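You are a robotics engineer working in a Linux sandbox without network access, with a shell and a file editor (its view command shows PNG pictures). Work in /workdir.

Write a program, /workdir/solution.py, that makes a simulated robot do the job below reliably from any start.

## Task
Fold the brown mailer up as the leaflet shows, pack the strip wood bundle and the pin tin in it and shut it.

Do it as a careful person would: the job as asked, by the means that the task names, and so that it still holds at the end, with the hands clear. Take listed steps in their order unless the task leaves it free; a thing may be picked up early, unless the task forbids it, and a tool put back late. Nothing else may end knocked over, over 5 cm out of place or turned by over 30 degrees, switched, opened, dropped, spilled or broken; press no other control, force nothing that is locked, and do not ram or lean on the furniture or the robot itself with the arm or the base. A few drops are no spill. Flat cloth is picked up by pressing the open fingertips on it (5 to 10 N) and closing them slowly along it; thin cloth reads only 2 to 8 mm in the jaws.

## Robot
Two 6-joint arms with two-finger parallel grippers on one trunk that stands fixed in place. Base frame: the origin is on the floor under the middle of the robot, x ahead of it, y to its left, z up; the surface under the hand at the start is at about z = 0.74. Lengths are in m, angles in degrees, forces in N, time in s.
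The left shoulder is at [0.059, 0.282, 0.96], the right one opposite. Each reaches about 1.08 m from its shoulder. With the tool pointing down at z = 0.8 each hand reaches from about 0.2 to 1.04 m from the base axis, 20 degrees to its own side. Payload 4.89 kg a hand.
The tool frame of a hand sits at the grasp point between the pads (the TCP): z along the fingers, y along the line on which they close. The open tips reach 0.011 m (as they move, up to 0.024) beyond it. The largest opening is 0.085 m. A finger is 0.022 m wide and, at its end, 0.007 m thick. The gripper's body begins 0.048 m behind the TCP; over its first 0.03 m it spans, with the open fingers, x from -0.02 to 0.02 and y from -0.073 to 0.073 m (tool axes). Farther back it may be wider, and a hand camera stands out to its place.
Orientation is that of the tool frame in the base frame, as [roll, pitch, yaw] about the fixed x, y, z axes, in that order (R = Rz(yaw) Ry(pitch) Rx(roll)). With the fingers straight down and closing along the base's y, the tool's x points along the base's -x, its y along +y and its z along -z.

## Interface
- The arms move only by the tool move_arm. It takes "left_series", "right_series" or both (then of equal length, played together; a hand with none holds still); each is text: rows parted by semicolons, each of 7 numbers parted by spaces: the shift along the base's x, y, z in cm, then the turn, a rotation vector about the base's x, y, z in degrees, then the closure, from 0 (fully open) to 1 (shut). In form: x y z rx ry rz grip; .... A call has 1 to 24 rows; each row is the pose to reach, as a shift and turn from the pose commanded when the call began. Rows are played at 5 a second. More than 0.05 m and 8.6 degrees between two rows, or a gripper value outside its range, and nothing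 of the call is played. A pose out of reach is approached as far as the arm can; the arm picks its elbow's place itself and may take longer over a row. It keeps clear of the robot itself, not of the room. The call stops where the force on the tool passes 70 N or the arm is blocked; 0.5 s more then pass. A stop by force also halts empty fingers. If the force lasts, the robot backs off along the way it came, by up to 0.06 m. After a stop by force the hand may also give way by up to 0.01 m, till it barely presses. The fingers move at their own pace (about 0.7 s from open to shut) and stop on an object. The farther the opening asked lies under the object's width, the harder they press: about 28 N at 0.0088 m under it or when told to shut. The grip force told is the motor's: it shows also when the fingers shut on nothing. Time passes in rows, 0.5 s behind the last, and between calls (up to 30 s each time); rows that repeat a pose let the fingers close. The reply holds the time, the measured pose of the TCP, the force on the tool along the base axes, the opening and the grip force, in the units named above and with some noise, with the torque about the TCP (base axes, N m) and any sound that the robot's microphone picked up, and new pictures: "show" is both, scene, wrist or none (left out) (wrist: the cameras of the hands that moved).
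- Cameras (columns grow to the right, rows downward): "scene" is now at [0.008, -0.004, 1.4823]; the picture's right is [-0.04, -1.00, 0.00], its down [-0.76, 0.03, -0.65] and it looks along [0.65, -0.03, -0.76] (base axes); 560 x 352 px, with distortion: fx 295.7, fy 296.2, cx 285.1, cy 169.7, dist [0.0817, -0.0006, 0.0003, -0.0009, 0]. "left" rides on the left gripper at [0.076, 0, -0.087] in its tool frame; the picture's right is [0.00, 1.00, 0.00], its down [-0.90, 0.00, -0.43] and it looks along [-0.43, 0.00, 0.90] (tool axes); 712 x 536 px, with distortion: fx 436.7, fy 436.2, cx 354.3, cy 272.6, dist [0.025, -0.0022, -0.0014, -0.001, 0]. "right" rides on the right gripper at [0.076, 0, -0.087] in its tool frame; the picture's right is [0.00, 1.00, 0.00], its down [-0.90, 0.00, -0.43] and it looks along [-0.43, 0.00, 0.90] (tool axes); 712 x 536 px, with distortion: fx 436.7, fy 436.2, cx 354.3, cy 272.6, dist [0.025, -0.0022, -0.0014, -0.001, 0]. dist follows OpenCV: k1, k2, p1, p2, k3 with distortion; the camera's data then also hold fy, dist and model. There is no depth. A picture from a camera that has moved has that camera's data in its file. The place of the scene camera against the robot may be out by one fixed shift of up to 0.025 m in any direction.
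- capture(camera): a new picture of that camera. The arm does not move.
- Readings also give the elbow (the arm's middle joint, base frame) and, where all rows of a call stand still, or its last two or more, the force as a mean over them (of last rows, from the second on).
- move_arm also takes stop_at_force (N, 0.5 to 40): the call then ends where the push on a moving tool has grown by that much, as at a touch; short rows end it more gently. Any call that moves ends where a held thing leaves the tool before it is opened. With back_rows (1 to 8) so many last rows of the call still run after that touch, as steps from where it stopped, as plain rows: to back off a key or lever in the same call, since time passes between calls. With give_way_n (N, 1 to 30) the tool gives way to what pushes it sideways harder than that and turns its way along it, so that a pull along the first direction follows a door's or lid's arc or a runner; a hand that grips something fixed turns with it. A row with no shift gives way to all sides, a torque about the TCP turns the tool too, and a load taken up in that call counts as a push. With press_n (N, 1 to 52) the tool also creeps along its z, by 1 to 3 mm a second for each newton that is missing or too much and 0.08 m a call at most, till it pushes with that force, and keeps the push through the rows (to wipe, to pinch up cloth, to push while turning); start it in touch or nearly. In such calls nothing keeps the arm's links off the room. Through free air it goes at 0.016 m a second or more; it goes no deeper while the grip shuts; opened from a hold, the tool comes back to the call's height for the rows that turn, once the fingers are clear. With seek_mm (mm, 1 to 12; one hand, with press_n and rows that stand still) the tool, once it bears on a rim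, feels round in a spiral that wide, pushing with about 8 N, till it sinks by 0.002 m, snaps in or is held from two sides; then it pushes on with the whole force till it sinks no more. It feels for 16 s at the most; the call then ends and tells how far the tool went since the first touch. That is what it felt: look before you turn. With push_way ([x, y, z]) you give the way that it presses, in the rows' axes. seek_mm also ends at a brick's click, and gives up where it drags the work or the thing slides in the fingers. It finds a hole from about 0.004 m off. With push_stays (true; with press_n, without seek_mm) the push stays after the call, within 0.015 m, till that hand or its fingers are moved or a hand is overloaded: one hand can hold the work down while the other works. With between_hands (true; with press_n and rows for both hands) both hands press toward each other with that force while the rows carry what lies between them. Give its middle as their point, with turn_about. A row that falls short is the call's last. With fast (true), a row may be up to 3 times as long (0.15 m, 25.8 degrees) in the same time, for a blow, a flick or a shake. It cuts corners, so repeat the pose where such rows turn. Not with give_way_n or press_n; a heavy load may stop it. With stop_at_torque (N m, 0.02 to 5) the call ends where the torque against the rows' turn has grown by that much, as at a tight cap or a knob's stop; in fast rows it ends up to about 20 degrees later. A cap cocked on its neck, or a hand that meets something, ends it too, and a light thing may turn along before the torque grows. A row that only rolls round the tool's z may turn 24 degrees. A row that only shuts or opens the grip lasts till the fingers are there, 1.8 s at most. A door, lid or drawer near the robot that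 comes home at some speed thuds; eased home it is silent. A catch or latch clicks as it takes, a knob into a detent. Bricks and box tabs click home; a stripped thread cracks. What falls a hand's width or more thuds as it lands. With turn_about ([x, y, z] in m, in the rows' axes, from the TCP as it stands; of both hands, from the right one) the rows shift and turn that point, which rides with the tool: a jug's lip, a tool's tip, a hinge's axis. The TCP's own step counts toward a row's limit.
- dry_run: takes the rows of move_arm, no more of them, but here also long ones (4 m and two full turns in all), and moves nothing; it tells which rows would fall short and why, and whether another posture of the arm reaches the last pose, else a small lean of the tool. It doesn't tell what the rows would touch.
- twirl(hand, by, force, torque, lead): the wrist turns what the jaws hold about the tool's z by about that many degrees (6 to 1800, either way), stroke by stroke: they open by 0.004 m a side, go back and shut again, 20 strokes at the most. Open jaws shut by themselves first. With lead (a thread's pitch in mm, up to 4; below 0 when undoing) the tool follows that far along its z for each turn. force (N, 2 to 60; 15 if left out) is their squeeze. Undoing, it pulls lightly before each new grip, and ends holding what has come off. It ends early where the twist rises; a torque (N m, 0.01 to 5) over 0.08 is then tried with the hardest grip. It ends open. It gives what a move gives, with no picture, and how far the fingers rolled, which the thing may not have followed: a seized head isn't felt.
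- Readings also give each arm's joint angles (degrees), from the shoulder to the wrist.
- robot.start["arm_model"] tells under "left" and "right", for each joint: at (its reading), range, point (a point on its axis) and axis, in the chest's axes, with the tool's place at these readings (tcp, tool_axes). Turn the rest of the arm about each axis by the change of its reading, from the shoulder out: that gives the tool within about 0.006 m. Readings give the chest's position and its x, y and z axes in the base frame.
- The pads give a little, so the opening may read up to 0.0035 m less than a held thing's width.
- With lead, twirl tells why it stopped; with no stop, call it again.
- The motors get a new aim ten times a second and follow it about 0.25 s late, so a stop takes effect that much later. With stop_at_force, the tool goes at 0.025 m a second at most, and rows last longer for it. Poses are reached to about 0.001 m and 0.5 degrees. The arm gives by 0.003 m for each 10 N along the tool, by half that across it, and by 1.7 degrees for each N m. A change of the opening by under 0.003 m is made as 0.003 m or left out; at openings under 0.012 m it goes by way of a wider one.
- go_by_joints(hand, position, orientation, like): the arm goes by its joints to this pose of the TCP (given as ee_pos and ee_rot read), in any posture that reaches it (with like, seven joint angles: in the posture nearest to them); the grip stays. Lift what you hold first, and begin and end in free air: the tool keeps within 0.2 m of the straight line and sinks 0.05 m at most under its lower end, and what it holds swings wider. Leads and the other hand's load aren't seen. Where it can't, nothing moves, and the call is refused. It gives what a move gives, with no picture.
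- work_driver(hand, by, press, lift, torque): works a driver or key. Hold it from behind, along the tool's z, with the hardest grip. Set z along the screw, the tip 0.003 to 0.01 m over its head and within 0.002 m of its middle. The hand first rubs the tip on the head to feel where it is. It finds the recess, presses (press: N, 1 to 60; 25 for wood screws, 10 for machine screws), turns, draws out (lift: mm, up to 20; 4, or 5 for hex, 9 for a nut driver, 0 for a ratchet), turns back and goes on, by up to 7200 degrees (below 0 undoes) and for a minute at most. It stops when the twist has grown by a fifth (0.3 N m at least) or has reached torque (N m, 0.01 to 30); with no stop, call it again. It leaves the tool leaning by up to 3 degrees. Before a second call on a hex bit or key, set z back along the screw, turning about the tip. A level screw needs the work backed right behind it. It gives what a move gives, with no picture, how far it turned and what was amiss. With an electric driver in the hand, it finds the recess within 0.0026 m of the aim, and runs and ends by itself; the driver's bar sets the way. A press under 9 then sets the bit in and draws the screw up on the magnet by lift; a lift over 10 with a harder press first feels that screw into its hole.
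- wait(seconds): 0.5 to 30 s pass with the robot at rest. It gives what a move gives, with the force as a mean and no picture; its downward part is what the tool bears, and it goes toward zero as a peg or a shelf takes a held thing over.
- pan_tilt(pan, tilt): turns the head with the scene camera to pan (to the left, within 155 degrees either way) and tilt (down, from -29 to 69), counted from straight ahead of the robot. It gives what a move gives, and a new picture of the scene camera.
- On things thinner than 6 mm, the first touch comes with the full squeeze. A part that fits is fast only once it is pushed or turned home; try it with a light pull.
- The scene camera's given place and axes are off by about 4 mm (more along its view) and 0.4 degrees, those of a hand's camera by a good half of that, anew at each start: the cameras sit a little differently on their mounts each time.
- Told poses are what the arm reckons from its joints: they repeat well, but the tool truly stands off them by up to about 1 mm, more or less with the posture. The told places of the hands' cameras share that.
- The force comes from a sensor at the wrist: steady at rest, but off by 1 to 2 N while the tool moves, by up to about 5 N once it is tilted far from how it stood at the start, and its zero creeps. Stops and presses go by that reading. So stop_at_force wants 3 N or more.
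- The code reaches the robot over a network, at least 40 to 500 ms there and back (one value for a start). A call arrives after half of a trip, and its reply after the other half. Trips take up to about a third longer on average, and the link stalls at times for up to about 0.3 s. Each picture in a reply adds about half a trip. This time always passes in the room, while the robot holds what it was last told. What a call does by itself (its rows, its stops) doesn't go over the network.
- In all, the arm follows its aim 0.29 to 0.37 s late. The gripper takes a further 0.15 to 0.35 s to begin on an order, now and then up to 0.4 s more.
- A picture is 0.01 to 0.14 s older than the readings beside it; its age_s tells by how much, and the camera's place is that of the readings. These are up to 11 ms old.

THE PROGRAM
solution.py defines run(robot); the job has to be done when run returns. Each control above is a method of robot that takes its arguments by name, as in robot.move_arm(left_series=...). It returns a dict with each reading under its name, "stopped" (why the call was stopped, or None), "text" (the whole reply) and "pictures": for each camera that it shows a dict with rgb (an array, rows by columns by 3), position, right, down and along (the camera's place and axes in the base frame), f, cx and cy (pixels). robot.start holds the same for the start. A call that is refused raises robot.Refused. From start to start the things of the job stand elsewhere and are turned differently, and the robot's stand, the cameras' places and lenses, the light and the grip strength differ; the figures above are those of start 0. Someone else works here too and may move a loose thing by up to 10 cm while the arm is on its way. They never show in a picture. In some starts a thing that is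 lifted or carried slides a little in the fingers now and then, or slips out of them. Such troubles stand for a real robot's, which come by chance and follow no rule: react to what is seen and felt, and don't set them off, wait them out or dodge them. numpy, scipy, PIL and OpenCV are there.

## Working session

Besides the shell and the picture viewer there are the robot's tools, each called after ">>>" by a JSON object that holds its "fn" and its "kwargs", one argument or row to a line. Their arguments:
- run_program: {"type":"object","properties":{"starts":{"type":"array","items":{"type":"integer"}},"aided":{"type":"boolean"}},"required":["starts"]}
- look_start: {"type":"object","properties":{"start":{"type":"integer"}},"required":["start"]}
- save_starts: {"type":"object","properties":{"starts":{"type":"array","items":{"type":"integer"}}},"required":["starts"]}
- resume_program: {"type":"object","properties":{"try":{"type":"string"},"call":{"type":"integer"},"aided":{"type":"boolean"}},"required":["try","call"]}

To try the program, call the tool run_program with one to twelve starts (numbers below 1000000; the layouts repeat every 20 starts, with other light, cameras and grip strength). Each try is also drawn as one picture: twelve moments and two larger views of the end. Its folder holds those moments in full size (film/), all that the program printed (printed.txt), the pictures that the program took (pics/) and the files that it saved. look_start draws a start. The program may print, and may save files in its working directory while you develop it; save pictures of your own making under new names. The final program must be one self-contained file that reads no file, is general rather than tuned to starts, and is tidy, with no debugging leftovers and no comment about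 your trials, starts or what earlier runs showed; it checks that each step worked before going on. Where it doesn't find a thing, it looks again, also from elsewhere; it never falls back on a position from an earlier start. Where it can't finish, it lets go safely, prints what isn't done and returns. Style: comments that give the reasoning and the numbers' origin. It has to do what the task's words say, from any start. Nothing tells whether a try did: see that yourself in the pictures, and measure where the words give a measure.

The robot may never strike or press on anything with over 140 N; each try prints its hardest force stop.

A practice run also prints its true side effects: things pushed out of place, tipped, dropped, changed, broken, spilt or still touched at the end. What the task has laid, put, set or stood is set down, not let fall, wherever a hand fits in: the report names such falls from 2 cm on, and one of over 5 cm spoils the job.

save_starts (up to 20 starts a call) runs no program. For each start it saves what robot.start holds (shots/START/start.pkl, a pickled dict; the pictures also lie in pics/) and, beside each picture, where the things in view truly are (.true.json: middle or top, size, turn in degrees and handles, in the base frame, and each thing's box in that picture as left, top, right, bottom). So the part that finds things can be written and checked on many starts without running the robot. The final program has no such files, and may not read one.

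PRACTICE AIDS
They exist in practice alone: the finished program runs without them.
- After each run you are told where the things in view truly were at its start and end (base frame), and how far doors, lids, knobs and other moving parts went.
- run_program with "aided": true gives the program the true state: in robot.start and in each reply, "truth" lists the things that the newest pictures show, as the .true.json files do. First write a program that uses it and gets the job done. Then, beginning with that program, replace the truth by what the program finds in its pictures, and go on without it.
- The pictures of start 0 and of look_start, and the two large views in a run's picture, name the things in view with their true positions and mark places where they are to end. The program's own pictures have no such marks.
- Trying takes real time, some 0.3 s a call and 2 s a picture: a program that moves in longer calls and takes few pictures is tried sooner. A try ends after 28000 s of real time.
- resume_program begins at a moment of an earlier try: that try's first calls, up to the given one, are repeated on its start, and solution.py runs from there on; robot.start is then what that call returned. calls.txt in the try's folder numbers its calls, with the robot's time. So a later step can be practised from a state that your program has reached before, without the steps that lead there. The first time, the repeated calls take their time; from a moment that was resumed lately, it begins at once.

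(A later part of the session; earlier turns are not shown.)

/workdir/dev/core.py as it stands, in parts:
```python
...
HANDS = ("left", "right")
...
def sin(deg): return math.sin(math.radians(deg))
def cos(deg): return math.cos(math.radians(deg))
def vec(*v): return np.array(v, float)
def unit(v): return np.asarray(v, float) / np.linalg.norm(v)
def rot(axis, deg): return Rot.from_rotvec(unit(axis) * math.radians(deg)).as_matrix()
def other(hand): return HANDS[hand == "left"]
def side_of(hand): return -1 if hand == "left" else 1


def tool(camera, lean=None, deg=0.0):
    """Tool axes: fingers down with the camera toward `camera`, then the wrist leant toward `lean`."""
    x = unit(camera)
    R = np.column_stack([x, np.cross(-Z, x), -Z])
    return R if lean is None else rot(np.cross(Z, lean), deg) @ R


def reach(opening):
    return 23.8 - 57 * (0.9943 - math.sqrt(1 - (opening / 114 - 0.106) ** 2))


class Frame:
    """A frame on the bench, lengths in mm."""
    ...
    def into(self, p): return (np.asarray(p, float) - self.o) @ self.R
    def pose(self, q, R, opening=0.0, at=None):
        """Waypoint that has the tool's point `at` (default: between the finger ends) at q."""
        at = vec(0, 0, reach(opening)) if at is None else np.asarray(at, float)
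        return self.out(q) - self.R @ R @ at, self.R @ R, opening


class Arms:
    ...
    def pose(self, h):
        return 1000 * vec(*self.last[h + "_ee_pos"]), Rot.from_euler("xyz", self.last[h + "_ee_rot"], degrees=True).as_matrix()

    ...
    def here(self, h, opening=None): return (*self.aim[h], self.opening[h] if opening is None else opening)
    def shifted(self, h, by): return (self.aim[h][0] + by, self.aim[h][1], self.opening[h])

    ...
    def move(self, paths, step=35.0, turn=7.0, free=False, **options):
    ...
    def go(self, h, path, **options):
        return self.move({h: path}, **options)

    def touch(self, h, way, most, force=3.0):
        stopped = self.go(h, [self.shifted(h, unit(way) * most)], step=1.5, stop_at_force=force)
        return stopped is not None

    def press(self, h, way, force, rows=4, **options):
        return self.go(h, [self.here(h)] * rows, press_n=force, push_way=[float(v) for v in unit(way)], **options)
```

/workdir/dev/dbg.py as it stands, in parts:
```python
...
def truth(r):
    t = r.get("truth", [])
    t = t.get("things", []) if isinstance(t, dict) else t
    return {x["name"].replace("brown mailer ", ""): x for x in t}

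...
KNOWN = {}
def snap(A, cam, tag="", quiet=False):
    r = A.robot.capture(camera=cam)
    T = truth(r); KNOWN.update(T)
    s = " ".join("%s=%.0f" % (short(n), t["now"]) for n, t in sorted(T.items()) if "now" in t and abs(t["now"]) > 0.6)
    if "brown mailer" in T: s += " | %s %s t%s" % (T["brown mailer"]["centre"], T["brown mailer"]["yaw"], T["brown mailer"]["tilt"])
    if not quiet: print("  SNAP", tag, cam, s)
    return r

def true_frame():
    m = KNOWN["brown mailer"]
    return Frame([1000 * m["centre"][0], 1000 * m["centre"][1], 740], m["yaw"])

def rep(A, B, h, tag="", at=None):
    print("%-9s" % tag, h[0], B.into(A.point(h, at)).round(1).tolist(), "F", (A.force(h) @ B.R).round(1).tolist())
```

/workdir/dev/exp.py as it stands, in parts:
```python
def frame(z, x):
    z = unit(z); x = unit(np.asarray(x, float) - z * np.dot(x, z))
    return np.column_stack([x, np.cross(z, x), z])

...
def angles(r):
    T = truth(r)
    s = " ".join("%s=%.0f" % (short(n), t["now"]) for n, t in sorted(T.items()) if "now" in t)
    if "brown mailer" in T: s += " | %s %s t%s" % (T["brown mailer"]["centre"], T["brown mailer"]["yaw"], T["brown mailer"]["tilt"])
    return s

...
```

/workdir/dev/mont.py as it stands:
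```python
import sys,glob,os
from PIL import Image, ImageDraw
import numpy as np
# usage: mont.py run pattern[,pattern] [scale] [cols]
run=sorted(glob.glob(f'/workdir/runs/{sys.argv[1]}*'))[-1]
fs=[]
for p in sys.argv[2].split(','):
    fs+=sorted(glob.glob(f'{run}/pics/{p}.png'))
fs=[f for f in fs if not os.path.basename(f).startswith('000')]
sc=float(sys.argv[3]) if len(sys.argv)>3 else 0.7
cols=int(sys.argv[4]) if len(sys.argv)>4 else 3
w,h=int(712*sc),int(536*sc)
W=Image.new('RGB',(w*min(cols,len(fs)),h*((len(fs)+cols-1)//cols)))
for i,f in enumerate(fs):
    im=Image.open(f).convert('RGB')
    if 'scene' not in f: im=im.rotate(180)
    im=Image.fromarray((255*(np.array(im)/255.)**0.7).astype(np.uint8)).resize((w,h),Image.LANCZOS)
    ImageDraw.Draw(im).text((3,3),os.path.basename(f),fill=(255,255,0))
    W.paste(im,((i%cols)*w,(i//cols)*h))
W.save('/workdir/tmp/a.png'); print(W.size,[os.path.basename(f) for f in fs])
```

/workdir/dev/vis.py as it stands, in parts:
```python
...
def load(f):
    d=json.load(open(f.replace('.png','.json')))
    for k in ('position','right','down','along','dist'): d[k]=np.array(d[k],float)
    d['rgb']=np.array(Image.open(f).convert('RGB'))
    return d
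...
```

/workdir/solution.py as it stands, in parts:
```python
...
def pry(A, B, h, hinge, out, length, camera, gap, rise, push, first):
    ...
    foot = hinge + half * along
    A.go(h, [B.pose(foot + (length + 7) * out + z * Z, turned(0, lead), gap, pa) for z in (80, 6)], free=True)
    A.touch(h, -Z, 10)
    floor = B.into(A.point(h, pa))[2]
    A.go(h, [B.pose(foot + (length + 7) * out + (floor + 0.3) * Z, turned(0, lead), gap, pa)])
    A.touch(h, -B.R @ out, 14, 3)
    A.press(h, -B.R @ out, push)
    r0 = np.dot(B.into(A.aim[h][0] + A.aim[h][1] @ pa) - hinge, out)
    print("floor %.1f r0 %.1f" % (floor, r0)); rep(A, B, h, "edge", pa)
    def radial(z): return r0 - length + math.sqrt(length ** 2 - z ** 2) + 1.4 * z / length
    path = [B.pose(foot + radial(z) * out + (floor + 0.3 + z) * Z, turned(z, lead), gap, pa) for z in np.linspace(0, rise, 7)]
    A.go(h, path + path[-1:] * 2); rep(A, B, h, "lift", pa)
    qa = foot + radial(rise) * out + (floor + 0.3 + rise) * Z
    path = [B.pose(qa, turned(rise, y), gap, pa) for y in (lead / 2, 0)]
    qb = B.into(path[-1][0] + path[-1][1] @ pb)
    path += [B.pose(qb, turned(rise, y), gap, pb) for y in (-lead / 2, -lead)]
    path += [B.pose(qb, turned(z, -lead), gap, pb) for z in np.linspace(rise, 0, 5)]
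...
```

```bash
cd /workdir; python3 - <<'E'
from PIL import Image
import glob
print(glob.glob('runs/003*/pics/*.png')[:40])
for f in glob.glob('tmp/*.png'): print(f, Image.open(f).size)
E
ls runs/003_start7 runs/003_start7/film
```

```text
['runs/003_start7/pics/014_left.png', 'runs/003_start7/pics/025_left.png', 'runs/003_start7/pics/002_left.png', 'runs/003_start7/pics/024_left.png', 'runs/003_start7/pics/000_scene.png', 'runs/003_start7/pics/028_left.png', 'runs/003_start7/pics/000_left.png', 'runs/003_start7/pics/029_left.png', 'runs/003_start7/pics/004_left.png', 'runs/003_start7/pics/012_left.png', 'runs/003_start7/pics/000_right.png', 'runs/003_start7/pics/032_left.png', 'runs/003_start7/pics/007_left.png', 'runs/003_start7/pics/027_left.png', 'runs/003_start7/pics/019_left.png', 'runs/003_start7/pics/031_left.png', 'runs/003_start7/pics/009_left.png', 'runs/003_start7/pics/031_scene.png', 'runs/003_start7/pics/016_left.png', 'runs/003_start7/pics/021_left.png']
tmp/m0.png (1680, 1408)
tmp/a.png (1281, 963)
tmp/m1.png (1680, 1408)
tmp/b.png (1424, 536)
runs/003_start7:
calls.txt
film
film.png
pics
printed.txt
solution.py

runs/003_start7/film:
00_0s.png
01_6s.png
02_6s.png
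03_12s.png
04_18s.png
05_24s.png
06_24s.png
07_30s.png
08_35s.png
09_37s.png
10_37s.png
11_38s.png
```

```bash
cd /workdir; python3 dev/mont.py 003 '00[2-9]_left,01*_left' 0.55 4
```

```text
(1564, 588) ['002_left.png', '004_left.png', '007_left.png', '009_left.png', '012_left.png', '014_left.png', '016_left.png', '019_left.png']
```

View /workdir/tmp/a.png

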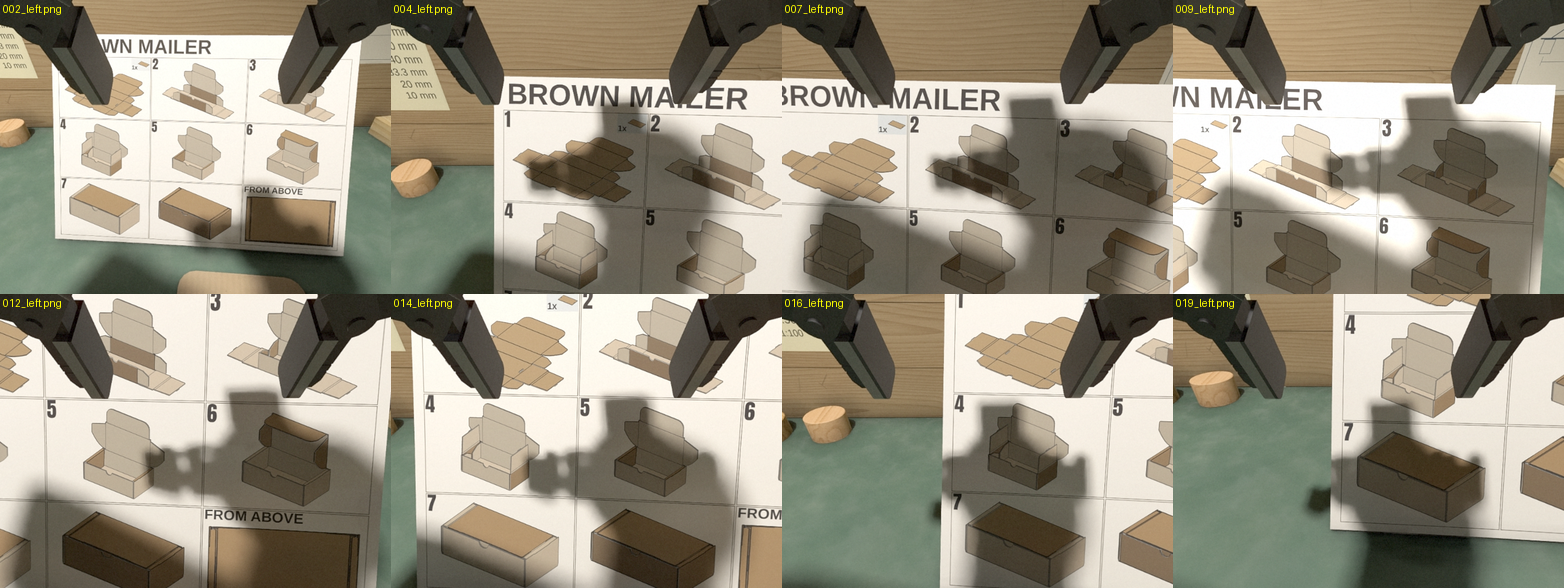

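```bash
cd /workdir; python3 - <<'E'
import pickle, json, numpy as np
s=pickle.load(open('shots/0/start.pkl','rb'))
print(s.keys())
print(json.dumps(s['arm_model']['right'],default=lambda a:np.round(a,3).tolist()))
print(json.dumps(s['arm_model']['left'],default=lambda a:np.round(a,3).tolist()))
for i in range(20):
    T={t['name']:t for t in json.load(open(f'shots/{i}/pics/000_scene.true.json'))['things']}
    m=T['brown mailer']; a=np.radians(m['yaw']); R=np.array([[np.cos(a),-np.sin(a)],[np.sin(a),np.cos(a)]])
    f=lambda n:(((np.array(T[n]['centre'][:2])-m['centre'][:2])@R)*1000).round().tolist() if n in T else None
    s=pickle.load(open(f'shots/{i}/start.pkl','rb'))
    print(i,m['centre'][:2],m['yaw'],'bundle',f('strip wood bundle'),(T['strip wood bundle']['yaw']-m['yaw'])%180,'tin',f('pin tin'),s['chest position'], [n for n in T if not n.startswith(('brown','strip','pin'))])
E
tail -5 runs/009_start7/calls.txt | cut -c1-200
```

```text
dict_keys(['stopped', 'text', 'time_s', 'left_ee_pos', 'left_ee_rot', 'left_contact_force', 'left_torque', 'left_opening', 'left_finger_force', 'left_joint angles', 'left_elbow', 'right_ee_pos', 'right_ee_rot', 'right_contact_force', 'right_torque', 'right_opening', 'right_finger_force', 'right_joint angles', 'right_elbow', 'chest position', 'chest axes', 'head pan, tilt', 'pictures', 'arm_model'])
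{"at": [2.23, 2.95, 0.0, 99.7, 102.65, 89.97, 2.22], "range": [[-170.0, 170.0], [-95.0, 112.0], [0.0, 0.0], [2.0, 164.0], [-66.0, 273.0], [-170.0, 170.0], [-175.0, 175.0]], "point": [[0.06, -0.42, 0.0], [0.0546, -0.2821, 0.0], [0.0546, -0.2821, 0.0], [0.0816, -0.4122, 0.4244], [0.4638, -0.3973, 0.3386], [0.4588, -0.2704, 0.3386], [0.5588, -0.2665, 0.2386]], "axis": [[0.0, 0.0, 1.0], [-0.0389, 0.9992, 0.0], [0.0, 0.0, 0.0], [-0.0389, 0.9992, 0.0], [0.0389, -0.9992, 0.0], [-0.9992, -0.0389, -0.0001], [0.0001, 0.0005, -1.0]], "slides": [false, false, false, false, false, false, false], "tcp": [0.5588, -0.2664, 0.0966], "tool_axes": [[-1.0, -0.0001, -0.0001], [-0.0001, 1.0, 0.0005], [0.0001, 0.0005, -1.0]]}
{"at": [0.33, 14.12, 0.0, 84.59, 98.77, 89.96, 0.37], "range": [[-170.0, 170.0], [-95.0, 112.0], [0.0, 0.0], [2.0, 164.0], [-66.0, 273.0], [-170.0, 170.0], [-175.0, 175.0]], "point": [[0.06, 0.42, 0.0], [0.0592, 0.282, 0.0], [0.0592, 0.282, 0.0], [0.1636, 0.4124, 0.4122], [0.5511, 0.4101, 0.3528], [0.5504, 0.2831, 0.3528], [0.6505, 0.2825, 0.2529]], "axis": [[0.0, 0.0, -1.0], [0.0058, 1.0, 0.0], [0.0, 0.0, 0.0], [0.0058, 1.0, 0.0], [-0.0058, -1.0, 0.0], [1.0, -0.0058, 0.001], [-0.001, 0.0007, 1.0]], "slides": [false, false, false, false, false, false, false], "tcp": [0.6506, 0.2824, 0.1108], "tool_axes": [[-1.0, -0.0006, -0.001], [-0.0006, 1.0, -0.0007], [0.001, -0.0007, -1.0]]}
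0 [0.615, 0.001] -133.0 bundle [-253.0, -105.0] 25.0 tin [237.0, 271.0] [0.0001, 0.0001, 0.9599] []
1 [0.487, -0.027] -107.0 bundle [-301.0, -82.0] 136.0 tin [305.0, 149.0] [0.0, 0.0002, 0.9599] []
2 [0.632, -0.118] -107.0 bundle [-311.0, -53.0] 102.0 tin [265.0, 151.0] [0.0001, -0.0002, 0.96] []
3 [0.637, -0.011] -114.0 bundle [-278.0, -100.0] 86.0 tin [258.0, 184.0] [-0.0001, 0.0003, 0.9602] []
4 [0.635, -0.137] -92.0 bundle [-322.0, 78.0] 118.0 tin [322.0, 74.0] [0.0, 0.0, 0.9598] []
5 [0.632, -0.063] -102.0 bundle [-309.0, 38.0] 26.0 tin [301.0, 102.0] [-0.0001, -0.0, 0.96] []
6 [0.479, 0.011] -108.0 bundle [-281.0, -39.0] 147.0 tin [317.0, 190.0] [0.0, 0.0001, 0.9599] ['leaflet']
7 [0.534, -0.075] -94.0 bundle [-361.0, 45.0] 127.0 tin [261.0, 56.0] [-0.0, -0.0, 0.9599] ['leaflet']
8 [0.645, -0.105] -117.0 bundle [-319.0, -99.0] 127.0 tin [210.0, 112.0] [0.0001, -0.0001, 0.96] []
9 [0.499, -0.092] -131.0 bundle [-305.0, -179.0] 71.0 tin [171.0, 174.0] [-0.0, -0.0001, 0.96] ['leaflet']
10 [0.698, 0.056] -131.0 bundle [-147.0, -166.0] 68.0 tin [292.0, 272.0] [0.0003, 0.0, 0.96] []
11 [0.55, -0.004] -115.0 bundle [-283.0, 4.0] 110.0 tin [312.0, 194.0] [-0.0001, 0.0, 0.9601] []
12 [0.428, -0.107] -125.0 bundle [-317.0, -118.0] 144.0 tin [180.0, 192.0] [0.0001, -0.0001, 0.9602] ['leaflet']
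13 [0.592, -0.023] -120.0 bundle [-187.0, -166.0] 72.0 tin [329.0, 214.0] [0.0, -0.0002, 0.96] []
14 [0.428, -0.046] -94.0 bundle [-279.0, 112.0] 73.0 tin [347.0, 78.0] [-0.0002, -0.0, 0.96] []
15 [0.538, -0.083] -93.0 bundle [-348.0, 39.0] 145.0 tin [258.0, 94.0] [-0.0, 0.0, 0.9601] []
16 [0.538, -0.011] -100.0 bundle [-298.0, 80.0] 130.0 tin [291.0, 106.0] [0.0001, 0.0001, 0.9599] []
17 [0.595, -0.174] -100.0 bundle [-358.0, 53.0] 113.0 tin [238.0, 94.0] [-0.0, -0.0, 0.96] []
18 [0.58, -0.063] -55.0 bundle [-244.0, 198.0] 137.0 tin [292.0, -86.0] [-0.0001, -0.0, 0.9602] []
19 [0.527, -0.079] -65.0 bundle [-283.0, 248.0] 97.0 tin [288.0, -27.0] [-0.0003, 0.0001, 0.96] []
52 138.1 s move_arm
53 142.0 s move_arm
54 142.1 s capture
55 157.8 s wait
56 157.9 s capture
```

```bash
cd /workdir
cat > dev/model.py <<'E'


# ---------------------------------------------------------------- the mailer
# Box frame: origin under the middle of the base, u to the right, v toward the lid, z up.
U, V = X, Y
HALF = 1.4      # half the card's thickness; the creases lie in its middle


def blank():
    """name: (parent, point on its crease, way outward, outline), all as the blank lies flat."""
    def whole(half):
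        return half + [(-u, v) for u, v in reversed(half)]
    panels = {
        "base": (None, None, None, whole([(95.5, -51.5), (95.5, 51.5)])),
        "front": ("base", (0, -51.5), (0, -1), whole([(92.5, -112.3), (92.5, -51.5)])),
        "back": ("base", (0, 51.5), (0, 1), whole([(92.5, 51.5), (92.5, 112.3)])),
        "lid": ("back", (0, 112.3), (0, 1), whole([(84.5, 112.3), (84.5, 211.5)])),
        "flap": ("lid", (0, 211.5), (0, 1), whole([(80, 211.5), (80, 244.5), (73.5, 260), (58, 266.5)]))}
    for hand in HANDS:
        s = side_of(hand)
        parts = {
            "outer": ("base", 95.5, 0, [(95.5, -53), (156.5, -53), (156.5, 53), (95.5, 53)]),
            "top": (hand + " outer", 156.5, 0, [(156.5, -49), (163.5, -49), (163.5, 49), (156.5, 49)]),
            "inner": (hand + " top", 163.5, 0, [(163.5, -49), (222.5, -46), (222.5, 46), (163.5, 49)]),
            "front ear": ("front", 92.5, -51.5, [(92.5, -110), (115, -110), (140, -94), (140, -54), (92.5, -54)]),
            "back ear": ("back", 92.5, 51.5, [(92.5, 54), (140, 54), (140, 94), (115, 110), (92.5, 110)]),
            "wing": ("lid", 84.5, 112.3, [(84.5, 114), (104, 120), (119.5, 132), (136.5, 159), (136.5, 187), (84.5, 205)])}
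        for name, (parent, u, v, outline) in parts.items():
            panels[hand + " " + name] = (parent, (s * u, v), (s, 0), [(s * a, b) for a, b in outline[::s]])
    return panels


PANELS = blank()


def placed(angles):
    """Each panel's (R, t) that takes its flat points to the box frame."""
    poses = {}
    for name, (parent, point, out, _) in PANELS.items():
        if parent is None:
            poses[name] = np.eye(3), np.zeros(3)
        else:
            R, t = poses[parent]
            S, p = rot(np.cross(vec(*out, 0), Z), angles.get(name, 0.0)), vec(*point, HALF)
            poses[name] = R @ S, t + R @ (p - S @ p)
    return poses


def crease(name, angles):
    """A point on the panel's crease, the way outward along the panel, and the way it folds (its inner normal)."""
    R, t = placed(angles)[name]
    _, point, out, _ = PANELS[name]
    return t + R @ vec(*point, HALF), R @ vec(*out, 0), R[:, 2]
E
cat > dev/chk.py <<'E'
# offline clearance + kinematics
import pickle, json, sys
exec(open('/workdir/dev/core.py').read()); exec(open('/workdir/dev/model.py').read())
def grip_boxes(o):
    zt=reach(o); g=o/2; Bx=[]
    def box(n,x,y,z): Bx.append((n,np.eye(3),vec(np.mean(x),np.mean(y),np.mean(z)),vec(np.ptp(x),np.ptp(y),np.ptp(z))/2))
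    for s in (-1,1):
        box('tip',(-11,11),(s*g,s*(g+6.5)),(zt-5,zt)); box('fing',(-11,11),(s*g,s*(g+12.5)),(zt-39,zt-5))
        a=vec(0,s*(g+12.5),zt-39); b=vec(0,s*(62+11*o/85),-65); d=unit(b-a); n=np.cross(X,d); n*=-np.sign(n[1]*s)
        Bx.append(('link',np.column_stack([X,n,d]),(a+b)/2+7*n,vec(16,7,np.linalg.norm(b-a)/2)))
    box('knuckle',(-16,16),(-62-8*o/85,62+8*o/85),(-85,-65)); box('palm',(-20,20),(-37,37),(-100,-48)); box('base',(-35,35),(-35,35),(-260,-100))
    box('box',(-56,-34),(-22,22),(-122,-82)); box('cam',(63,98),(-18,18),(-116,-83)); box('brk',(30,70),(-15,15),(-125,-105))
    return Bx
def sdf(P,pose):
    p,R,o=pose; Q=(P-p)@R; out={}
    for n,S,c,h in grip_boxes(o):
        d=np.abs((Q-c)@S)-h; v=np.linalg.norm(np.maximum(d,0),axis=1)+np.minimum(d.max(1),0)
        out[n]=np.minimum(out.get(n,1e9),v)
    return out
def grip_pts(pose):
    p,R,o=pose; P=[]
    for n,S,c,h in grip_boxes(o):
        g=np.stack(np.meshgrid(*[np.linspace(-x,x,max(2,int(x/3))) for x in h]),-1).reshape(-1,3); P.append(g@S.T+c)
    return np.concatenate(P)@R.T+p
FLAT={}
for n,(_,_,_,ol) in PANELS.items():
    ol=np.array(ol,np.float32); lo,hi=ol.min(0),ol.max(0)
    g=[(a,b) for a in np.arange(lo[0],hi[0],3) for b in np.arange(lo[1],hi[1],3) if cv2.pointPolygonTest(ol,(float(a),float(b)),False)>=0]
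    for a,b in zip(ol,np.roll(ol,-1,0)): g+=list(np.linspace(a,b,int(np.linalg.norm(b-a)/1.5)+2))
    FLAT[n]=np.c_[np.array(g),np.full(len(g),HALF)]
def clear(pose,angles,oth=None,lim=8):
    res=[]
    for n,(R,t) in placed(angles).items():
        d={k:v.min()-HALF for k,v in sdf(FLAT[n]@R.T+t,pose).items()}
        ks=[k for k in d if d[k]<lim]
        if ks: res.append(n+':'+','.join('%s%.0f'%(k,d[k]) for k in ks))
    G=grip_pts(pose)
    if G[:,2].min()<lim: res.append('floor%.0f'%G[:,2].min())
    if oth is not None:
        d={k:v.min() for k,v in sdf(G,oth).items()}; k=min(d,key=d.get); res.append('other %s%.0f'%(k,d[k]))
    return ' | '.join(res)
AM=pickle.load(open('/workdir/shots/0/start.pkl','rb'))['arm_model']
def fk(h,q):
    m=AM[h]; R=np.eye(3); t=np.zeros(3); pts=[]; axs=[]
    for i in range(7):
        p=1000*vec(*m['point'][i])+[0,0,960]; a=vec(*m['axis'][i]); pts.append(R@p+t); axs.append(R@a)
        if i==2: continue
        S=rot(a,q[i]-m['at'][i]); t=t+R@(p-S@p); R=R@S
    return R@(1000*vec(*m['tcp'])+[0,0,960])+t, R@np.array(m['tool_axes']).T, np.array(pts), np.array(axs)
def ik(h,p,R,q=None):
    q=vec(*AM[h]['at']) if q is None else q.copy()
    for it in range(200):
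        c,S,pts,axs=fk(h,q); e=np.r_[(p-c)/300,Rot.from_matrix(R@S.T).as_rotvec()]
        if np.abs(e).max()<1e-4: break
        if np.linalg.norm(e)>.2: e*=.2/np.linalg.norm(e)
        J=np.r_[np.cross(axs,c-pts).T/300,axs.T]
        q+=np.degrees(J.T@np.linalg.solve(J@J.T+1e-4*np.eye(6),e))
    return q,np.abs(e).max()<1e-3
def layouts():
    for i in range(20):
        m=[t for t in json.load(open(f'/workdir/shots/{i}/pics/000_scene.true.json'))['things'] if t['name']=='brown mailer'][0]
        yield i,Frame([1000*m['centre'][0],1000*m['centre'][1],740],m['yaw'])
def caps(h,q):
    c,S,P,A=fk(h,q); a1=A[1]
    e2=P[3]+a1*np.dot(P[4]-P[3],a1); 
    return [(P[3],P[4],45),(P[4],P[5],50),(P[5],P[6],50),(P[5],P[5]+unit(P[5]-P[6])*40,45),(P[6]-S[:,2]*30,c-S[:,2]*110,42)]
def capd(Ca,Cb):
    t=np.linspace(0,1,15)[:,None]
    return min(np.linalg.norm((a+(b-a)*t)[:,None]-(c+(d-c)*t)[None],axis=2).min()-r-s for a,b,r in Ca for c,d,s in Cb)
def kin(tag,poses):
    """poses: hand -> pose in the box frame"""
    Q={h:[] for h in poses}; D=[]; low=[]; bad=[]
    for i,B in layouts():
        C={}
        for h,(p,R,o) in poses.items():
            q,ok=ik(h,B.out(p),B.R@R); Q[h].append(q); C[h]=caps(h,q)
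            rg=np.array(AM[h]['range'])
            if not ok or ((q<rg[:,0]+5)|(q>rg[:,1]-5))[[0,1,3,4,5,6]].any() or abs(sin(q[5]))<.2: bad.append((i,h[0],q.round().astype(int).tolist()))
            low.append((min(min(a[2],b[2])-r for a,b,r in C[h][:4])-740,i))
        if len(C)==2: D.append((capd(C['left'],C['right']),i))
    print(tag,' '.join('%s j4 %.0f..%.0f j5 %.0f..%.0f j6 %.0f..%.0f j7 %.0f..%.0f'%(h[0],*np.c_[np.min(q,0),np.max(q,0)][3:].ravel()) for h,q in Q.items()),'low %.0f@%d'%min(low),'arms %.0f@%d'%min(D) if D else '',bad[:3],len(bad))
O=Frame([0,0,0],0)
E
cat > tmp/c1.py <<'E'
exec(open('/workdir/dev/chk.py').read())
def corners(o, fingers=(-1,1)):
    return np.array([(x,s*y,z) for x in (-11,11) for s in fingers for y,z in ((o/2,0),(o/2+6.5,0),(o/2+12.5,-5))],float)
def against(name,ang,along,r,R,o=0):
    p,d,n=crease(name,ang); q=p+along+r*d
    return O.pose(q-n*(HALF+(corners(o)@R.T@n).max()),R,o)
def held(q,R): return O.pose(vec(*q)-Z*(corners(0)@R.T)[:,2].min(),R)
print('FRONT')
H=held((20,32,2.8),tool(-V,V,30))
for th,l in ((50,0),(90,10),(120,25),(160,35)):
    P=against('front',{'front':th},25*U,44,tool(-V,-V,l),30); print(th,clear(P,{'front':th},H))
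kin('front',{'left':H,'right':P})
print('BACK')
H=held((-20,-14,2.8),tool(-V,-V,15))
for th,lid in ((100,10),(130,-35),(160,-80)):
    a={'front':90,'back':th,'lid':lid}
    P=against('back',a,35*U,42,tool(U,V,50)); print(th,clear(P,a,H),'  H:',clear(H,a))
    kin('back',{'left':H,'right':P})
print('EARS')
a0={'front':90,'back':90,'lid':-35}
H=held((-50,-10,2.8),tool(-V,-U,30)); print('H',clear(H,a0))
for e in ('right front ear','right back ear'):
  for th in (-10,30,90,130,160):
    a=dict(a0); a[e]=th
    P=against(e,a,17*Z,32,tool(-V,U,45)); print(e,th,clear(P,a,H))
    if th==160: kin(e,{'left':H,'right':P})
  a0[e]=92
a0.update({'left front ear':92,'left back ear':92})
print('H',clear(H,a0))
a0.update({s+' '+k:90 for s in HANDS for k in ('outer','top','inner')})
H=held((-40,-15,2.8),tool(-V,-U,20));print('H',clear(H,a0))
for th in (-10,30,90,130,160):
    a=dict(a0); a['right wing']=th
    P=against('right wing',a,38*crease('lid',a)[1],30,rot(U,-30)@tool(-V,U,45)); print('wing',th,clear(P,a,H))
kin('wing',{'left':H,'right':P})
E
python3 tmp/c1.py
```

```text
FRONT
50 front:tip0,fing-8 | other cam34
90 front:tip0,fing1 | other cam29
120 front:tip0,fing4 | other cam33
160 front:tip0,fing5 | other tip28
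front l j4 -146..163 j5 -18..138 j6 65..98 j7 -14..52 r j4 77..137 j5 137..205 j6 78..125 j7 -17..81 low -212@17 arms 53@10 [(2, 'l', [32, 3, 0, 163, 138, 82, 13]), (4, 'l', [30, 86, 0, -1, 58, 76, 25]), (8, 'l', [32, 90, 0, -9, 51, 87, 5])] 4
BACK
100 back:tip0,fing2 | lid:fing5 | other link60   H: base:tip0,fing5 | front:link4,palm6 | lid:box1 | flap:box1 | floor3
back l j4 82..123 j5 140..168 j6 83..104 j7 -25..72 r j4 13..107 j5 42..95 j6 53..99 j7 -97..-51 low 100@14 arms 70@18 [] 0
130 back:tip-0,fing5 | lid:fing8 | other link40   H: base:tip0,fing5 | front:link4,palm6 | lid:box-7 | flap:box-4 | floor3
back l j4 82..123 j5 140..168 j6 83..104 j7 -25..72 r j4 31..110 j5 52..98 j6 52..99 j7 -98..-50 low 91@11 arms 92@18 [] 0
160 back:tip0,fing2 | other box33   H: base:tip0,fing5 | front:link4,palm6 | back:tip7,fing-0 | lid:tip8,fing-0,link6,box1 | flap:box-2 | floor3
back l j4 82..123 j5 140..168 j6 83..104 j7 -25..72 r j4 37..111 j5 56..101 j6 52..99 j7 -98..-49 low 77@15 arms 92@18 [] 0
EARS
H base:tip0,fing1 | floor3
right front ear -10 right front ear:tip1,fing-1 | other fing163
right front ear 30 right front ear:tip1,fing0 | other fing165
right front ear 90 right front ear:tip1,fing0 | other fing136
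right front ear 130 right front ear:tip1,fing0 | other fing119
right front ear 160 front:link6 | right front ear:tip1,fing0,link4 | other fing104
right front ear l j4 68..130 j5 103..183 j6 60..76 j7 -39..64 r j4 94..164 j5 106..246 j6 45..70 j7 -45..68 low 86@7 arms 195@19 [(12, 'r', [-4, 55, 0, 164, 246, 53, 40])] 1
right back ear -10 right back ear:tip1,fing-1 | right wing:link2,knuckle6 | other fing169
right back ear 30 right back ear:tip1,fing0 | other fing168
right back ear 90 right back ear:tip1,fing0 | other fing137
right back ear 130 right back ear:tip1,fing0 | right wing:box7 | other fing119
right back ear 160 back:link6 | lid:link6 | right back ear:tip1,fing0,link4 | right wing:link7,box-4 | other fing106
right back ear l j4 68..130 j5 103..183 j6 60..76 j7 -39..64 r j4 84..161 j5 103..227 j6 45..66 j7 -42..64 low 86@0 arms 197@19 [(12, 'r', [-11, 44, 0, 161, 227, 50, 32])] 1
H base:tip0,fing1 | left front ear:link-8,palm3 | left back ear:link-3 | floor3
H base:tip0,fing3 | left outer:link-8,palm-2 | left top:link-6,palm-2 | left inner:link-7,palm-0 | left front ear:link-8,palm1 | left back ear:link5 | floor3
wing -10 right wing:tip1,fing-4,link-3 | other link145
wing 30 right wing:tip1,fing1,link7 | other link140
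wing 90 right wing:tip1,fing0 | other link107
wing 130 right wing:tip0,fing1 | other knuckle92
wing 160 right wing:tip0,fing1,link6 | other link83
wing l j4 75..125 j5 114..167 j6 70..81 j7 -33..65 r j4 47..147 j5 59..173 j6 38..62 j7 -27..70 low 111@12 arms 187@12 [] 0
```

```bash
cd /workdir; cat > dev/job.py <<'E'


# ---------------------------------------------------------------- folding
def corners(opening, fingers=(-1, 1)):
    """Corners of the finger ends in tool axes, counted from the middle between them."""
    g = opening / 2
    return vec(*[(x, s * y, z) for x in (-11, 11) for s in fingers for y, z in ((g, 0), (g + 6.5, 0), (g + 12.5, -5))])


def toward(out, deg):
    """The direction that rises from `out` by so many degrees."""
    return out * cos(deg) + Z * sin(deg)


class Job:
    def __init__(self, robot):
        self.arms = Arms(robot)
        self.box = None
        self.angles = {}

    # -- getting about
    def rise(self, h):
        A = self.arms
        gain = self.box.o[2] + 255 - A.point(h)[2]
        return [A.shifted(h, gain * Z)] if gain > 0 else [A.here(h)]

    def travel(self, h, *path):
        """Over everything on the bench to a place above the first waypoint, then along the waypoints."""
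        p, R, opening = path[0]
        above = vec(p[0], p[1], max(p[2], self.box.o[2] + 270)), R, opening
        return self.arms.go(h, self.rise(h) + [above, *path], free=True)

    def park(self, *hands):
        B = self.box
        paths = {h: self.rise(h) + [(vec(np.clip(B.o[0] - 40, 450, 560), B.o[1] - 310 * side_of(h), B.o[2] + 290), tool(-X), self.arms.opening[h])] for h in hands}
        self.arms.move(paths, free=True)

    def hold(self, h, u, v, R, force=25, z=2 * HALF):
        A, B = self.arms, self.box
        foot = vec(u, v, z - (corners(0) @ R.T)[:, 2].min())
        self.travel(h, B.pose(foot + 90 * Z, R), B.pose(foot + 7 * Z, R))
        A.touch(h, -Z, 12, 4)
        A.press(h, -Z, force, push_stays=True)
        rep(A, B, h, "hold")

    def let_go(self, h):
        self.arms.go(h, [self.arms.shifted(h, 10 * Z)], step=3)
        self.park(h)

    def view(self, h, place, target):
        """Waypoint from which the hand's camera at `place` has `target` in the part of its picture that the fingers leave free."""
        sight = np.asarray(target, float) - place
        back = -unit(sight * [1, 1, 0])
        tilt = math.degrees(math.acos(-unit(sight)[2])) - 13
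        return self.box.pose(place, tool(back, back, tilt), 85, at=(76, 0, -87))

    def get_under(self, h, hinge, out, length, camera, gap, rise, push, until):
        A, B = self.arms, self.box
        R0 = tool(camera)
        along = np.cross(Z, out)
        half = gap / 2 + 3.5
        tip = vec(0, 0, reach(gap))
        first, second, both = (tip + R0.T @ (-11 * out + k * half * along) for k in (1, -1, 0))
        lead = math.degrees(2.6 / (2 * half))
        foot = hinge * [1, 1, 0] + half * along

        def turned(z, yaw):
            return rot(Z, yaw) @ rot(np.cross(along, Z), math.degrees(math.asin(0.9 * z / (2 * half)))) @ R0

        self.travel(h, *[B.pose(foot + (length + 7) * out + z * Z, turned(0, lead), gap, first) for z in (60, 5)])
        floor = B.into(A.point(h, first))[2] + 0.3 if A.touch(h, -Z, 8) else 0.0
        A.go(h, [B.pose(foot + (length + 7) * out + floor * Z, turned(0, lead), gap, first)])
        way = -B.R @ out
        A.touch(h, way, 14, 3)
        A.press(h, way, push)
        r0 = np.dot(B.into(A.aim[h][0] + A.aim[h][1] @ first) - hinge, out)
        print("floor %.1f r0 %.1f" % (floor, r0)); rep(A, B, h, "edge", first)

        def radial(z):
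            return r0 - length + math.sqrt(length ** 2 - z ** 2) + HALF * z / length

        path = [B.pose(foot + radial(z) * out + (floor + z) * Z, turned(z, lead), gap, first) for z in np.linspace(0, rise, 6)[1:]]
        q = foot + radial(rise) * out + (floor + rise) * Z
        path += [B.pose(q, turned(rise, yaw), gap, first) for yaw in (lead / 2, 0)]
        q = B.into(path[-1][0] + path[-1][1] @ second)
        path += [B.pose(q, turned(rise, yaw), gap, second) for yaw in (-lead / 2, -lead)]
        path += [B.pose(q, turned(z, -lead), gap, second) for z in (rise / 2, 0)]
        path += [B.pose(q, R0, gap, second)]
        depth = 0.9 * rise
        path += [B.pose(hinge * [1, 1, 0] + radial(z) * out + (floor + z - depth) * Z, R0, gap, both)
                 for z in np.linspace(rise, length * sin(until), 11)[1:]]
        A.go(h, path + path[-1:] * 2, press_n=push, push_way=list(way))
        rep(A, B, h, "under", both)
        r = np.dot(B.into(A.point(h, both)) - hinge, out)
        print("   r %.1f expected %.1f" % (r, length * cos(until)))
        return abs(r - length * cos(until)) < 6

    def behind(self, hinge, out, length, angle, depth, camera, lean, gap):
        """Waypoint with the fingers' flat sides against the outer face of a panel, `depth` short of its edge."""
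        R = tool(camera, out, lean)
        edge = hinge + length * toward(out, angle) + HALF * toward(out, angle - 90)
        at = vec(0, 0, reach(gap)) - 11 * tool(camera).T @ out
        return self.box.pose(edge - depth * toward(out, max(angle, 90 - lean)), R, gap, at)

    def front_wall(self, h, fold):
        A, s = self.arms, side_of(h)
        hinge, out = vec(20 * s, -51.5, HALF), -V
        self.hold(other(h), 12 * s, 30, rot(V, -25 * s) @ tool(-V, V, 15))

        def at(angle):
            return self.behind(hinge, out, 60.8, angle, np.interp(angle, (35, 70), (7, 12)), -V, np.interp(angle, (60, 140), (0, 32)), 30)

        start = self.angles.get("front", 0)
        if start < 25:
            start = 35
            if not self.get_under(h, hinge, out, 60.8, -V, 30, 7, 8, start):
                self.let_go(h); self.let_go(other(h))
                return
        else:
            start -= 15
            self.travel(h, at(start))
        A.go(h, [at(a) for a in np.arange(start + 5, fold, 6)] + [at(fold)] * 3)
        rep(A, self.box, h, "folded")
        A.go(h, [at(a) for a in np.arange(fold, 60, -10)])
        self.park(h)
        self.let_go(other(h))

    def back_wall(self, h, fold):
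        A, B, s = self.arms, self.box, side_of(h)
        hinge, out = vec(25 * s, 51.5, HALF), V
        self.hold(other(h), -25 * s, -14, tool(-V, -V, 15))

        def at(angle, radius, lean):
            return self.behind(hinge, out, radius, angle, 0, -V, lean, 44)

        def by_edge(angle):
            return self.behind(hinge, out, 215 - 2 * min(1, angle / 28) ** 2, angle, 18, -V, 0, 44)

        R, t = placed(self.angles)["flap"]
        end = t + R @ vec(0, 266.5, HALF) - hinge
        start = math.degrees(math.atan2(end[2], end[1]))
        if start < 15:
            start = 18
            if not self.get_under(h, hinge, out, 215, -V, 44, 14, 4, start):
                self.let_go(h); self.let_go(other(h))
                return
        else:
            start -= 8
            self.travel(h, by_edge(start))
        A.go(h, [by_edge(a) for a in np.arange(start + 3, 96, 4)])
        rep(A, B, h, "up"); snap(A, "scene")
        A.go(h, [at(95 + 5 * k, 195 - 145 * k, 50 * k) for k in np.linspace(0, 1, 12)])
        rep(A, B, h, "slid"); snap(A, "scene")
        A.go(h, [at(a, 50, 50) for a in np.arange(105, fold, 5)] + [at(fold, 50, 50)] * 3)
        rep(A, B, h, "folded"); rep(A, B, other(h), "holder"); snap(A, "scene")
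        A.go(h, [at(a, 50, 50) for a in np.arange(fold, 95, -10)] + [at(92, 50, 50), at(80, 110, 30), at(70, 175, 10), at(55, 190, 0), at(45, 200, 0)], step=15)
        self.park(h)
        self.let_go(other(h))
E
cat > dev/tr.py <<'E'


def true_look(J, h, tag=""):
    s = side_of(h)
    J.travel(h, J.view(h, vec(110 * s, -110, 320), vec(0, 25, 40)))
    snap(J.arms, h, tag)
    J.box = true_frame()
    for n, t in KNOWN.items():
        if "now" in t: J.angles[n.replace(" wall", "").replace("lid wing", "wing").replace("tuck ", "")] = t["now"]
    J.park(h)


def begin(robot):
    J = Job(robot)
    KNOWN.update(truth(robot.start))
    if "brown mailer" not in KNOWN: snap(J.arms, "scene")
    J.box = true_frame()
    J.park(*HANDS)
    return J
E
cat > dev/r.py <<'E'

def run(robot):
    J = begin(robot)
    J.front_wall("right", 150)
    true_look(J, "right")
    if J.angles["front"] < 87:
        J.front_wall("right", 150 + (90 - J.angles["front"]) / 0.66)
        true_look(J, "right")
    J.back_wall("right", 153)
    true_look(J, "right")
E
cat > dev/mk.sh <<'E'
cd /workdir; cat dev/core.py dev/dbg.py dev/model.py dev/job.py dev/tr.py dev/r.py > solution.py; python3 -m py_compile solution.py
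E
sh dev/mk.sh
```

```text
(no output)
```

>>> {"fn": "run_program", "kwargs": {
  "starts": [4],
  "aided": true
}}

```text
start 4: the program ran to its end; ended at 137 s after 52 calls; force stops 2, the hardest at 82 N; side effects: none; picture: runs/012_start4/film.png
truly, at the start (base frame, m): brown mailer middle [0.635, -0.137, 0.741], turned -92.0 degrees; strip wood bundle middle [0.724, 0.182, 0.749], turned 26.0 degrees; brown mailer inside top [0.639, -0.137, 0.743], turned -92.0 degrees; pin tin middle [0.698, -0.461, 0.749], turned -95.0 degrees; brown mailer left inner wall middle [0.643, 0.056, 0.741], turned to -0.0 degrees (shut 90.0, open 0.0); brown mailer left wall top middle [0.641, 0.023, 0.741], turned to -0.0 degrees (shut 90.0, open 0.0); brown mailer left outer wall middle [0.64, -0.011, 0.741], turned to -0.0 degrees (shut 90.0, open 0.0); brown mailer left back ear middle [0.72, -0.025, 0.741], turned to 0.0 degrees (shut 90.0, open 0.0); brown mailer left front ear middle [0.559, -0.019, 0.741], turned to -0.0 degrees (shut 90.0, open 0.0); brown mailer right inner wall middle [0.628, -0.33, 0.741], turned to -0.0 degrees (shut 90.0, open 0.0); brown mailer right wall top middle [0.63, -0.298, 0.741], turned to -0.0 degrees (shut 90.0, open 0.0); brown mailer right outer wall middle [0.631, -0.264, 0.741], turned to -0.0 degrees (shut 90.0, open 0.0); brown mailer left lid wing middle [0.802, -0.037, 0.741], turned to 0.0 degrees (shut 90.0, open 0.0); brown mailer right front ear middle [0.551, -0.249, 0.741], turned to -0.0 degrees (shut 90.0, open 0.0); brown mailer right back ear middle [0.712, -0.255, 0.741], turned to 0.0 degrees (shut 90.0, open 0.0); brown mailer back wall middle [0.718, -0.14, 0.741], turned to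 -0.0 degrees (shut 90.0, open 0.0)
truly, at the end (base frame, m): brown mailer middle [0.648, -0.138, 0.742], turned -91.0 degrees; strip wood bundle middle [0.724, 0.182, 0.749], turned 26.0 degrees; brown mailer inside top [0.652, -0.138, 0.743], turned -91.0 degrees; pin tin middle [0.698, -0.461, 0.749], turned -95.0 degrees; brown mailer left inner wall middle [0.652, 0.056, 0.742], turned to -0.0 degrees (shut 90.0, open 0.0); brown mailer left front ear middle [0.583, -0.026, 0.77], turned to -38.1 degrees (shut 90.0, open 0.0); brown mailer left wall top middle [0.651, 0.023, 0.742], turned to -0.0 degrees (shut 90.0, open 0.0); brown mailer left outer wall middle [0.65, -0.011, 0.742], turned to 0.0 degrees (shut 90.0, open 0.0); brown mailer right inner wall middle [0.644, -0.331, 0.742], turned to -0.0 degrees (shut 90.0, open 0.0); brown mailer right front ear middle [0.579, -0.247, 0.77], turned to -38.2 degrees (shut 90.0, open 0.0); brown mailer right wall top middle [0.645, -0.298, 0.742], turned to -0.0 degrees (shut 90.0, open 0.0); brown mailer right outer wall middle [0.646, -0.264, 0.742], turned to 0.1 degrees (shut 90.0, open 0.0); brown mailer left back ear middle [0.731, -0.024, 0.742], turned to 0.1 degrees (shut 90.0, open 0.0); brown mailer front wall middle [0.595, -0.137, 0.772], turned to 86.9 degrees (shut 90.0, open 0.0); brown mailer right back ear middle [0.726, -0.254, 0.742], turned to 0.1 degrees (shut 90.0, open 0.0); brown mailer left lid wing middle [0.812, -0.034, 0.742], turned to 0.0 degrees (shut 90.0, open 0.0)
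truly, parts that move: brown mailer left inner wall turns from 90 (shut) to 0 (open) degrees: -0 at the start, -0 to -0 on the way, -0 at the end; brown mailer left wall top turns from 90 (shut) to 0 (open) degrees: -0 at the start, -0 to -0 on the way, -0 at the end; brown mailer left outer wall turns from 90 (shut) to 0 (open) degrees: -0 at the start, -0 to 0.9 on the way, 0 at the end; brown mailer left back ear turns from 90 (shut) to 0 (open) degrees: 0 at the start, 0 to 0.1 on the way, 0.1 at the end; brown mailer left front ear turns from 90 (shut) to 0 (open) degrees: -0 at the start, -73.2 to -0 on the way, -38.1 at the end; brown mailer right inner wall turns from 90 (shut) to 0 (open) degrees: -0 at the start, -0 to -0 on the way, -0 at the end; brown mailer right wall top turns from 90 (shut) to 0 (open) degrees: -0 at the start, -0 to -0 on the way, -0 at the end; brown mailer right outer wall turns from 90 (shut) to 0 (open) degrees: -0 at the start, -0 to 0.9 on the way, 0.1 at the end
hold      l [12.1, 30.2, 5.8] F [-4.2, -6.5, 24.9]
floor 0.5 r0 58.6
edge      r [38.8, -110.8, -0.2] F [1.4, -4.8, 2.9]
under     r [20.4, -68.4, 27.9] F [-0.0, 0.3, -0.6]
   r 16.9 expected 49.8
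  SNAP  right  | [0.637, -0.137, 0.742] -92.0 t0
hold      l [11.8, 30.3, 5.8] F [-4.4, -6.5, 25.1]
floor 0.6 r0 57.8
edge      r [38.9, -110.6, 0.3] F [1.5, -7.2, 0.5]
under     r [20.5, -104.2, 26.9] F [1.9, -7.0, -1.5]
   r 52.7 expected 49.8
STOP stopped in row 5 (right hand): the force on the tool passed its limit at 79 N (the readings are from after the
  TXT stops so far: 1, the hardest at 79 N
folded    r [18.7, -13.2, 17.7] F [1.5, -7.0, 12.2]
STOP stopped in row 4 (right hand): the force on the tool passed its limit at 82 N (the readings are from after the
  TXT stops so far: 2, the hardest at 82 N
  TXT stops so far: 2, the hardest at 82 N
  TXT stops so far: 2, the hardest at 82 N
  TXT stops so far: 2, the hardest at 82 N
  TXT stops so far: 2, the hardest at 82 N
  SNAP  right FW=87 LFE=-38 RFE=-38 | [0.648, -0.138, 0.741] -91.0 t0
  TXT stops so far: 2, the hardest at 82 N
  TXT stops so far: 2, the hardest at 82 N
  TXT stops so far: 2, the hardest at 82 N
  TXT stops so far: 2, the hardest at 82 N
hold      l [-24.6, -10.6, 5.5] F [-4.9, -5.6, 23.8]
  TXT right hand out of reach, approached as far as the arm can: row 14 (row 14: joint 3 at its end (1 is at the shoulder); short by 0.005 m and 0.0 degrees)
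  TXT stops so far: 2, the hardest at 82 N
  TXT stops so far: 2, the hardest at 82 N
  TXT stops so far: 2, the hardest at 82 N
  TXT stops so far: 2, the hardest at 82 N
  TXT stops so far: 2, the hardest at 82 N
floor 0.0 r0 191.5
edge      r [11.6, 243.1, 122.8] F [0.1, 0.6, -0.4]
  TXT stops so far: 2, the hardest at 82 N
  TXT stops so far: 2, the hardest at 82 N
under     r [37.3, 231.5, 176.4] F [-0.4, 0.6, -0.4]
   r 180.0 expected 204.5
  TXT stops so far: 2, the hardest at 82 N
  TXT stops so far: 2, the hardest at 82 N
  TXT stops so far: 2, the hardest at 82 N
  TXT stops so far: 2, the hardest at 82 N
  TXT stops so far: 2, the hardest at 82 N
  SNAP  right FW=87 LFE=-38 RFE=-38 | [0.648, -0.138, 0.742] -91.0 t0
  TXT stops so far: 2, the hardest at 82 N
```

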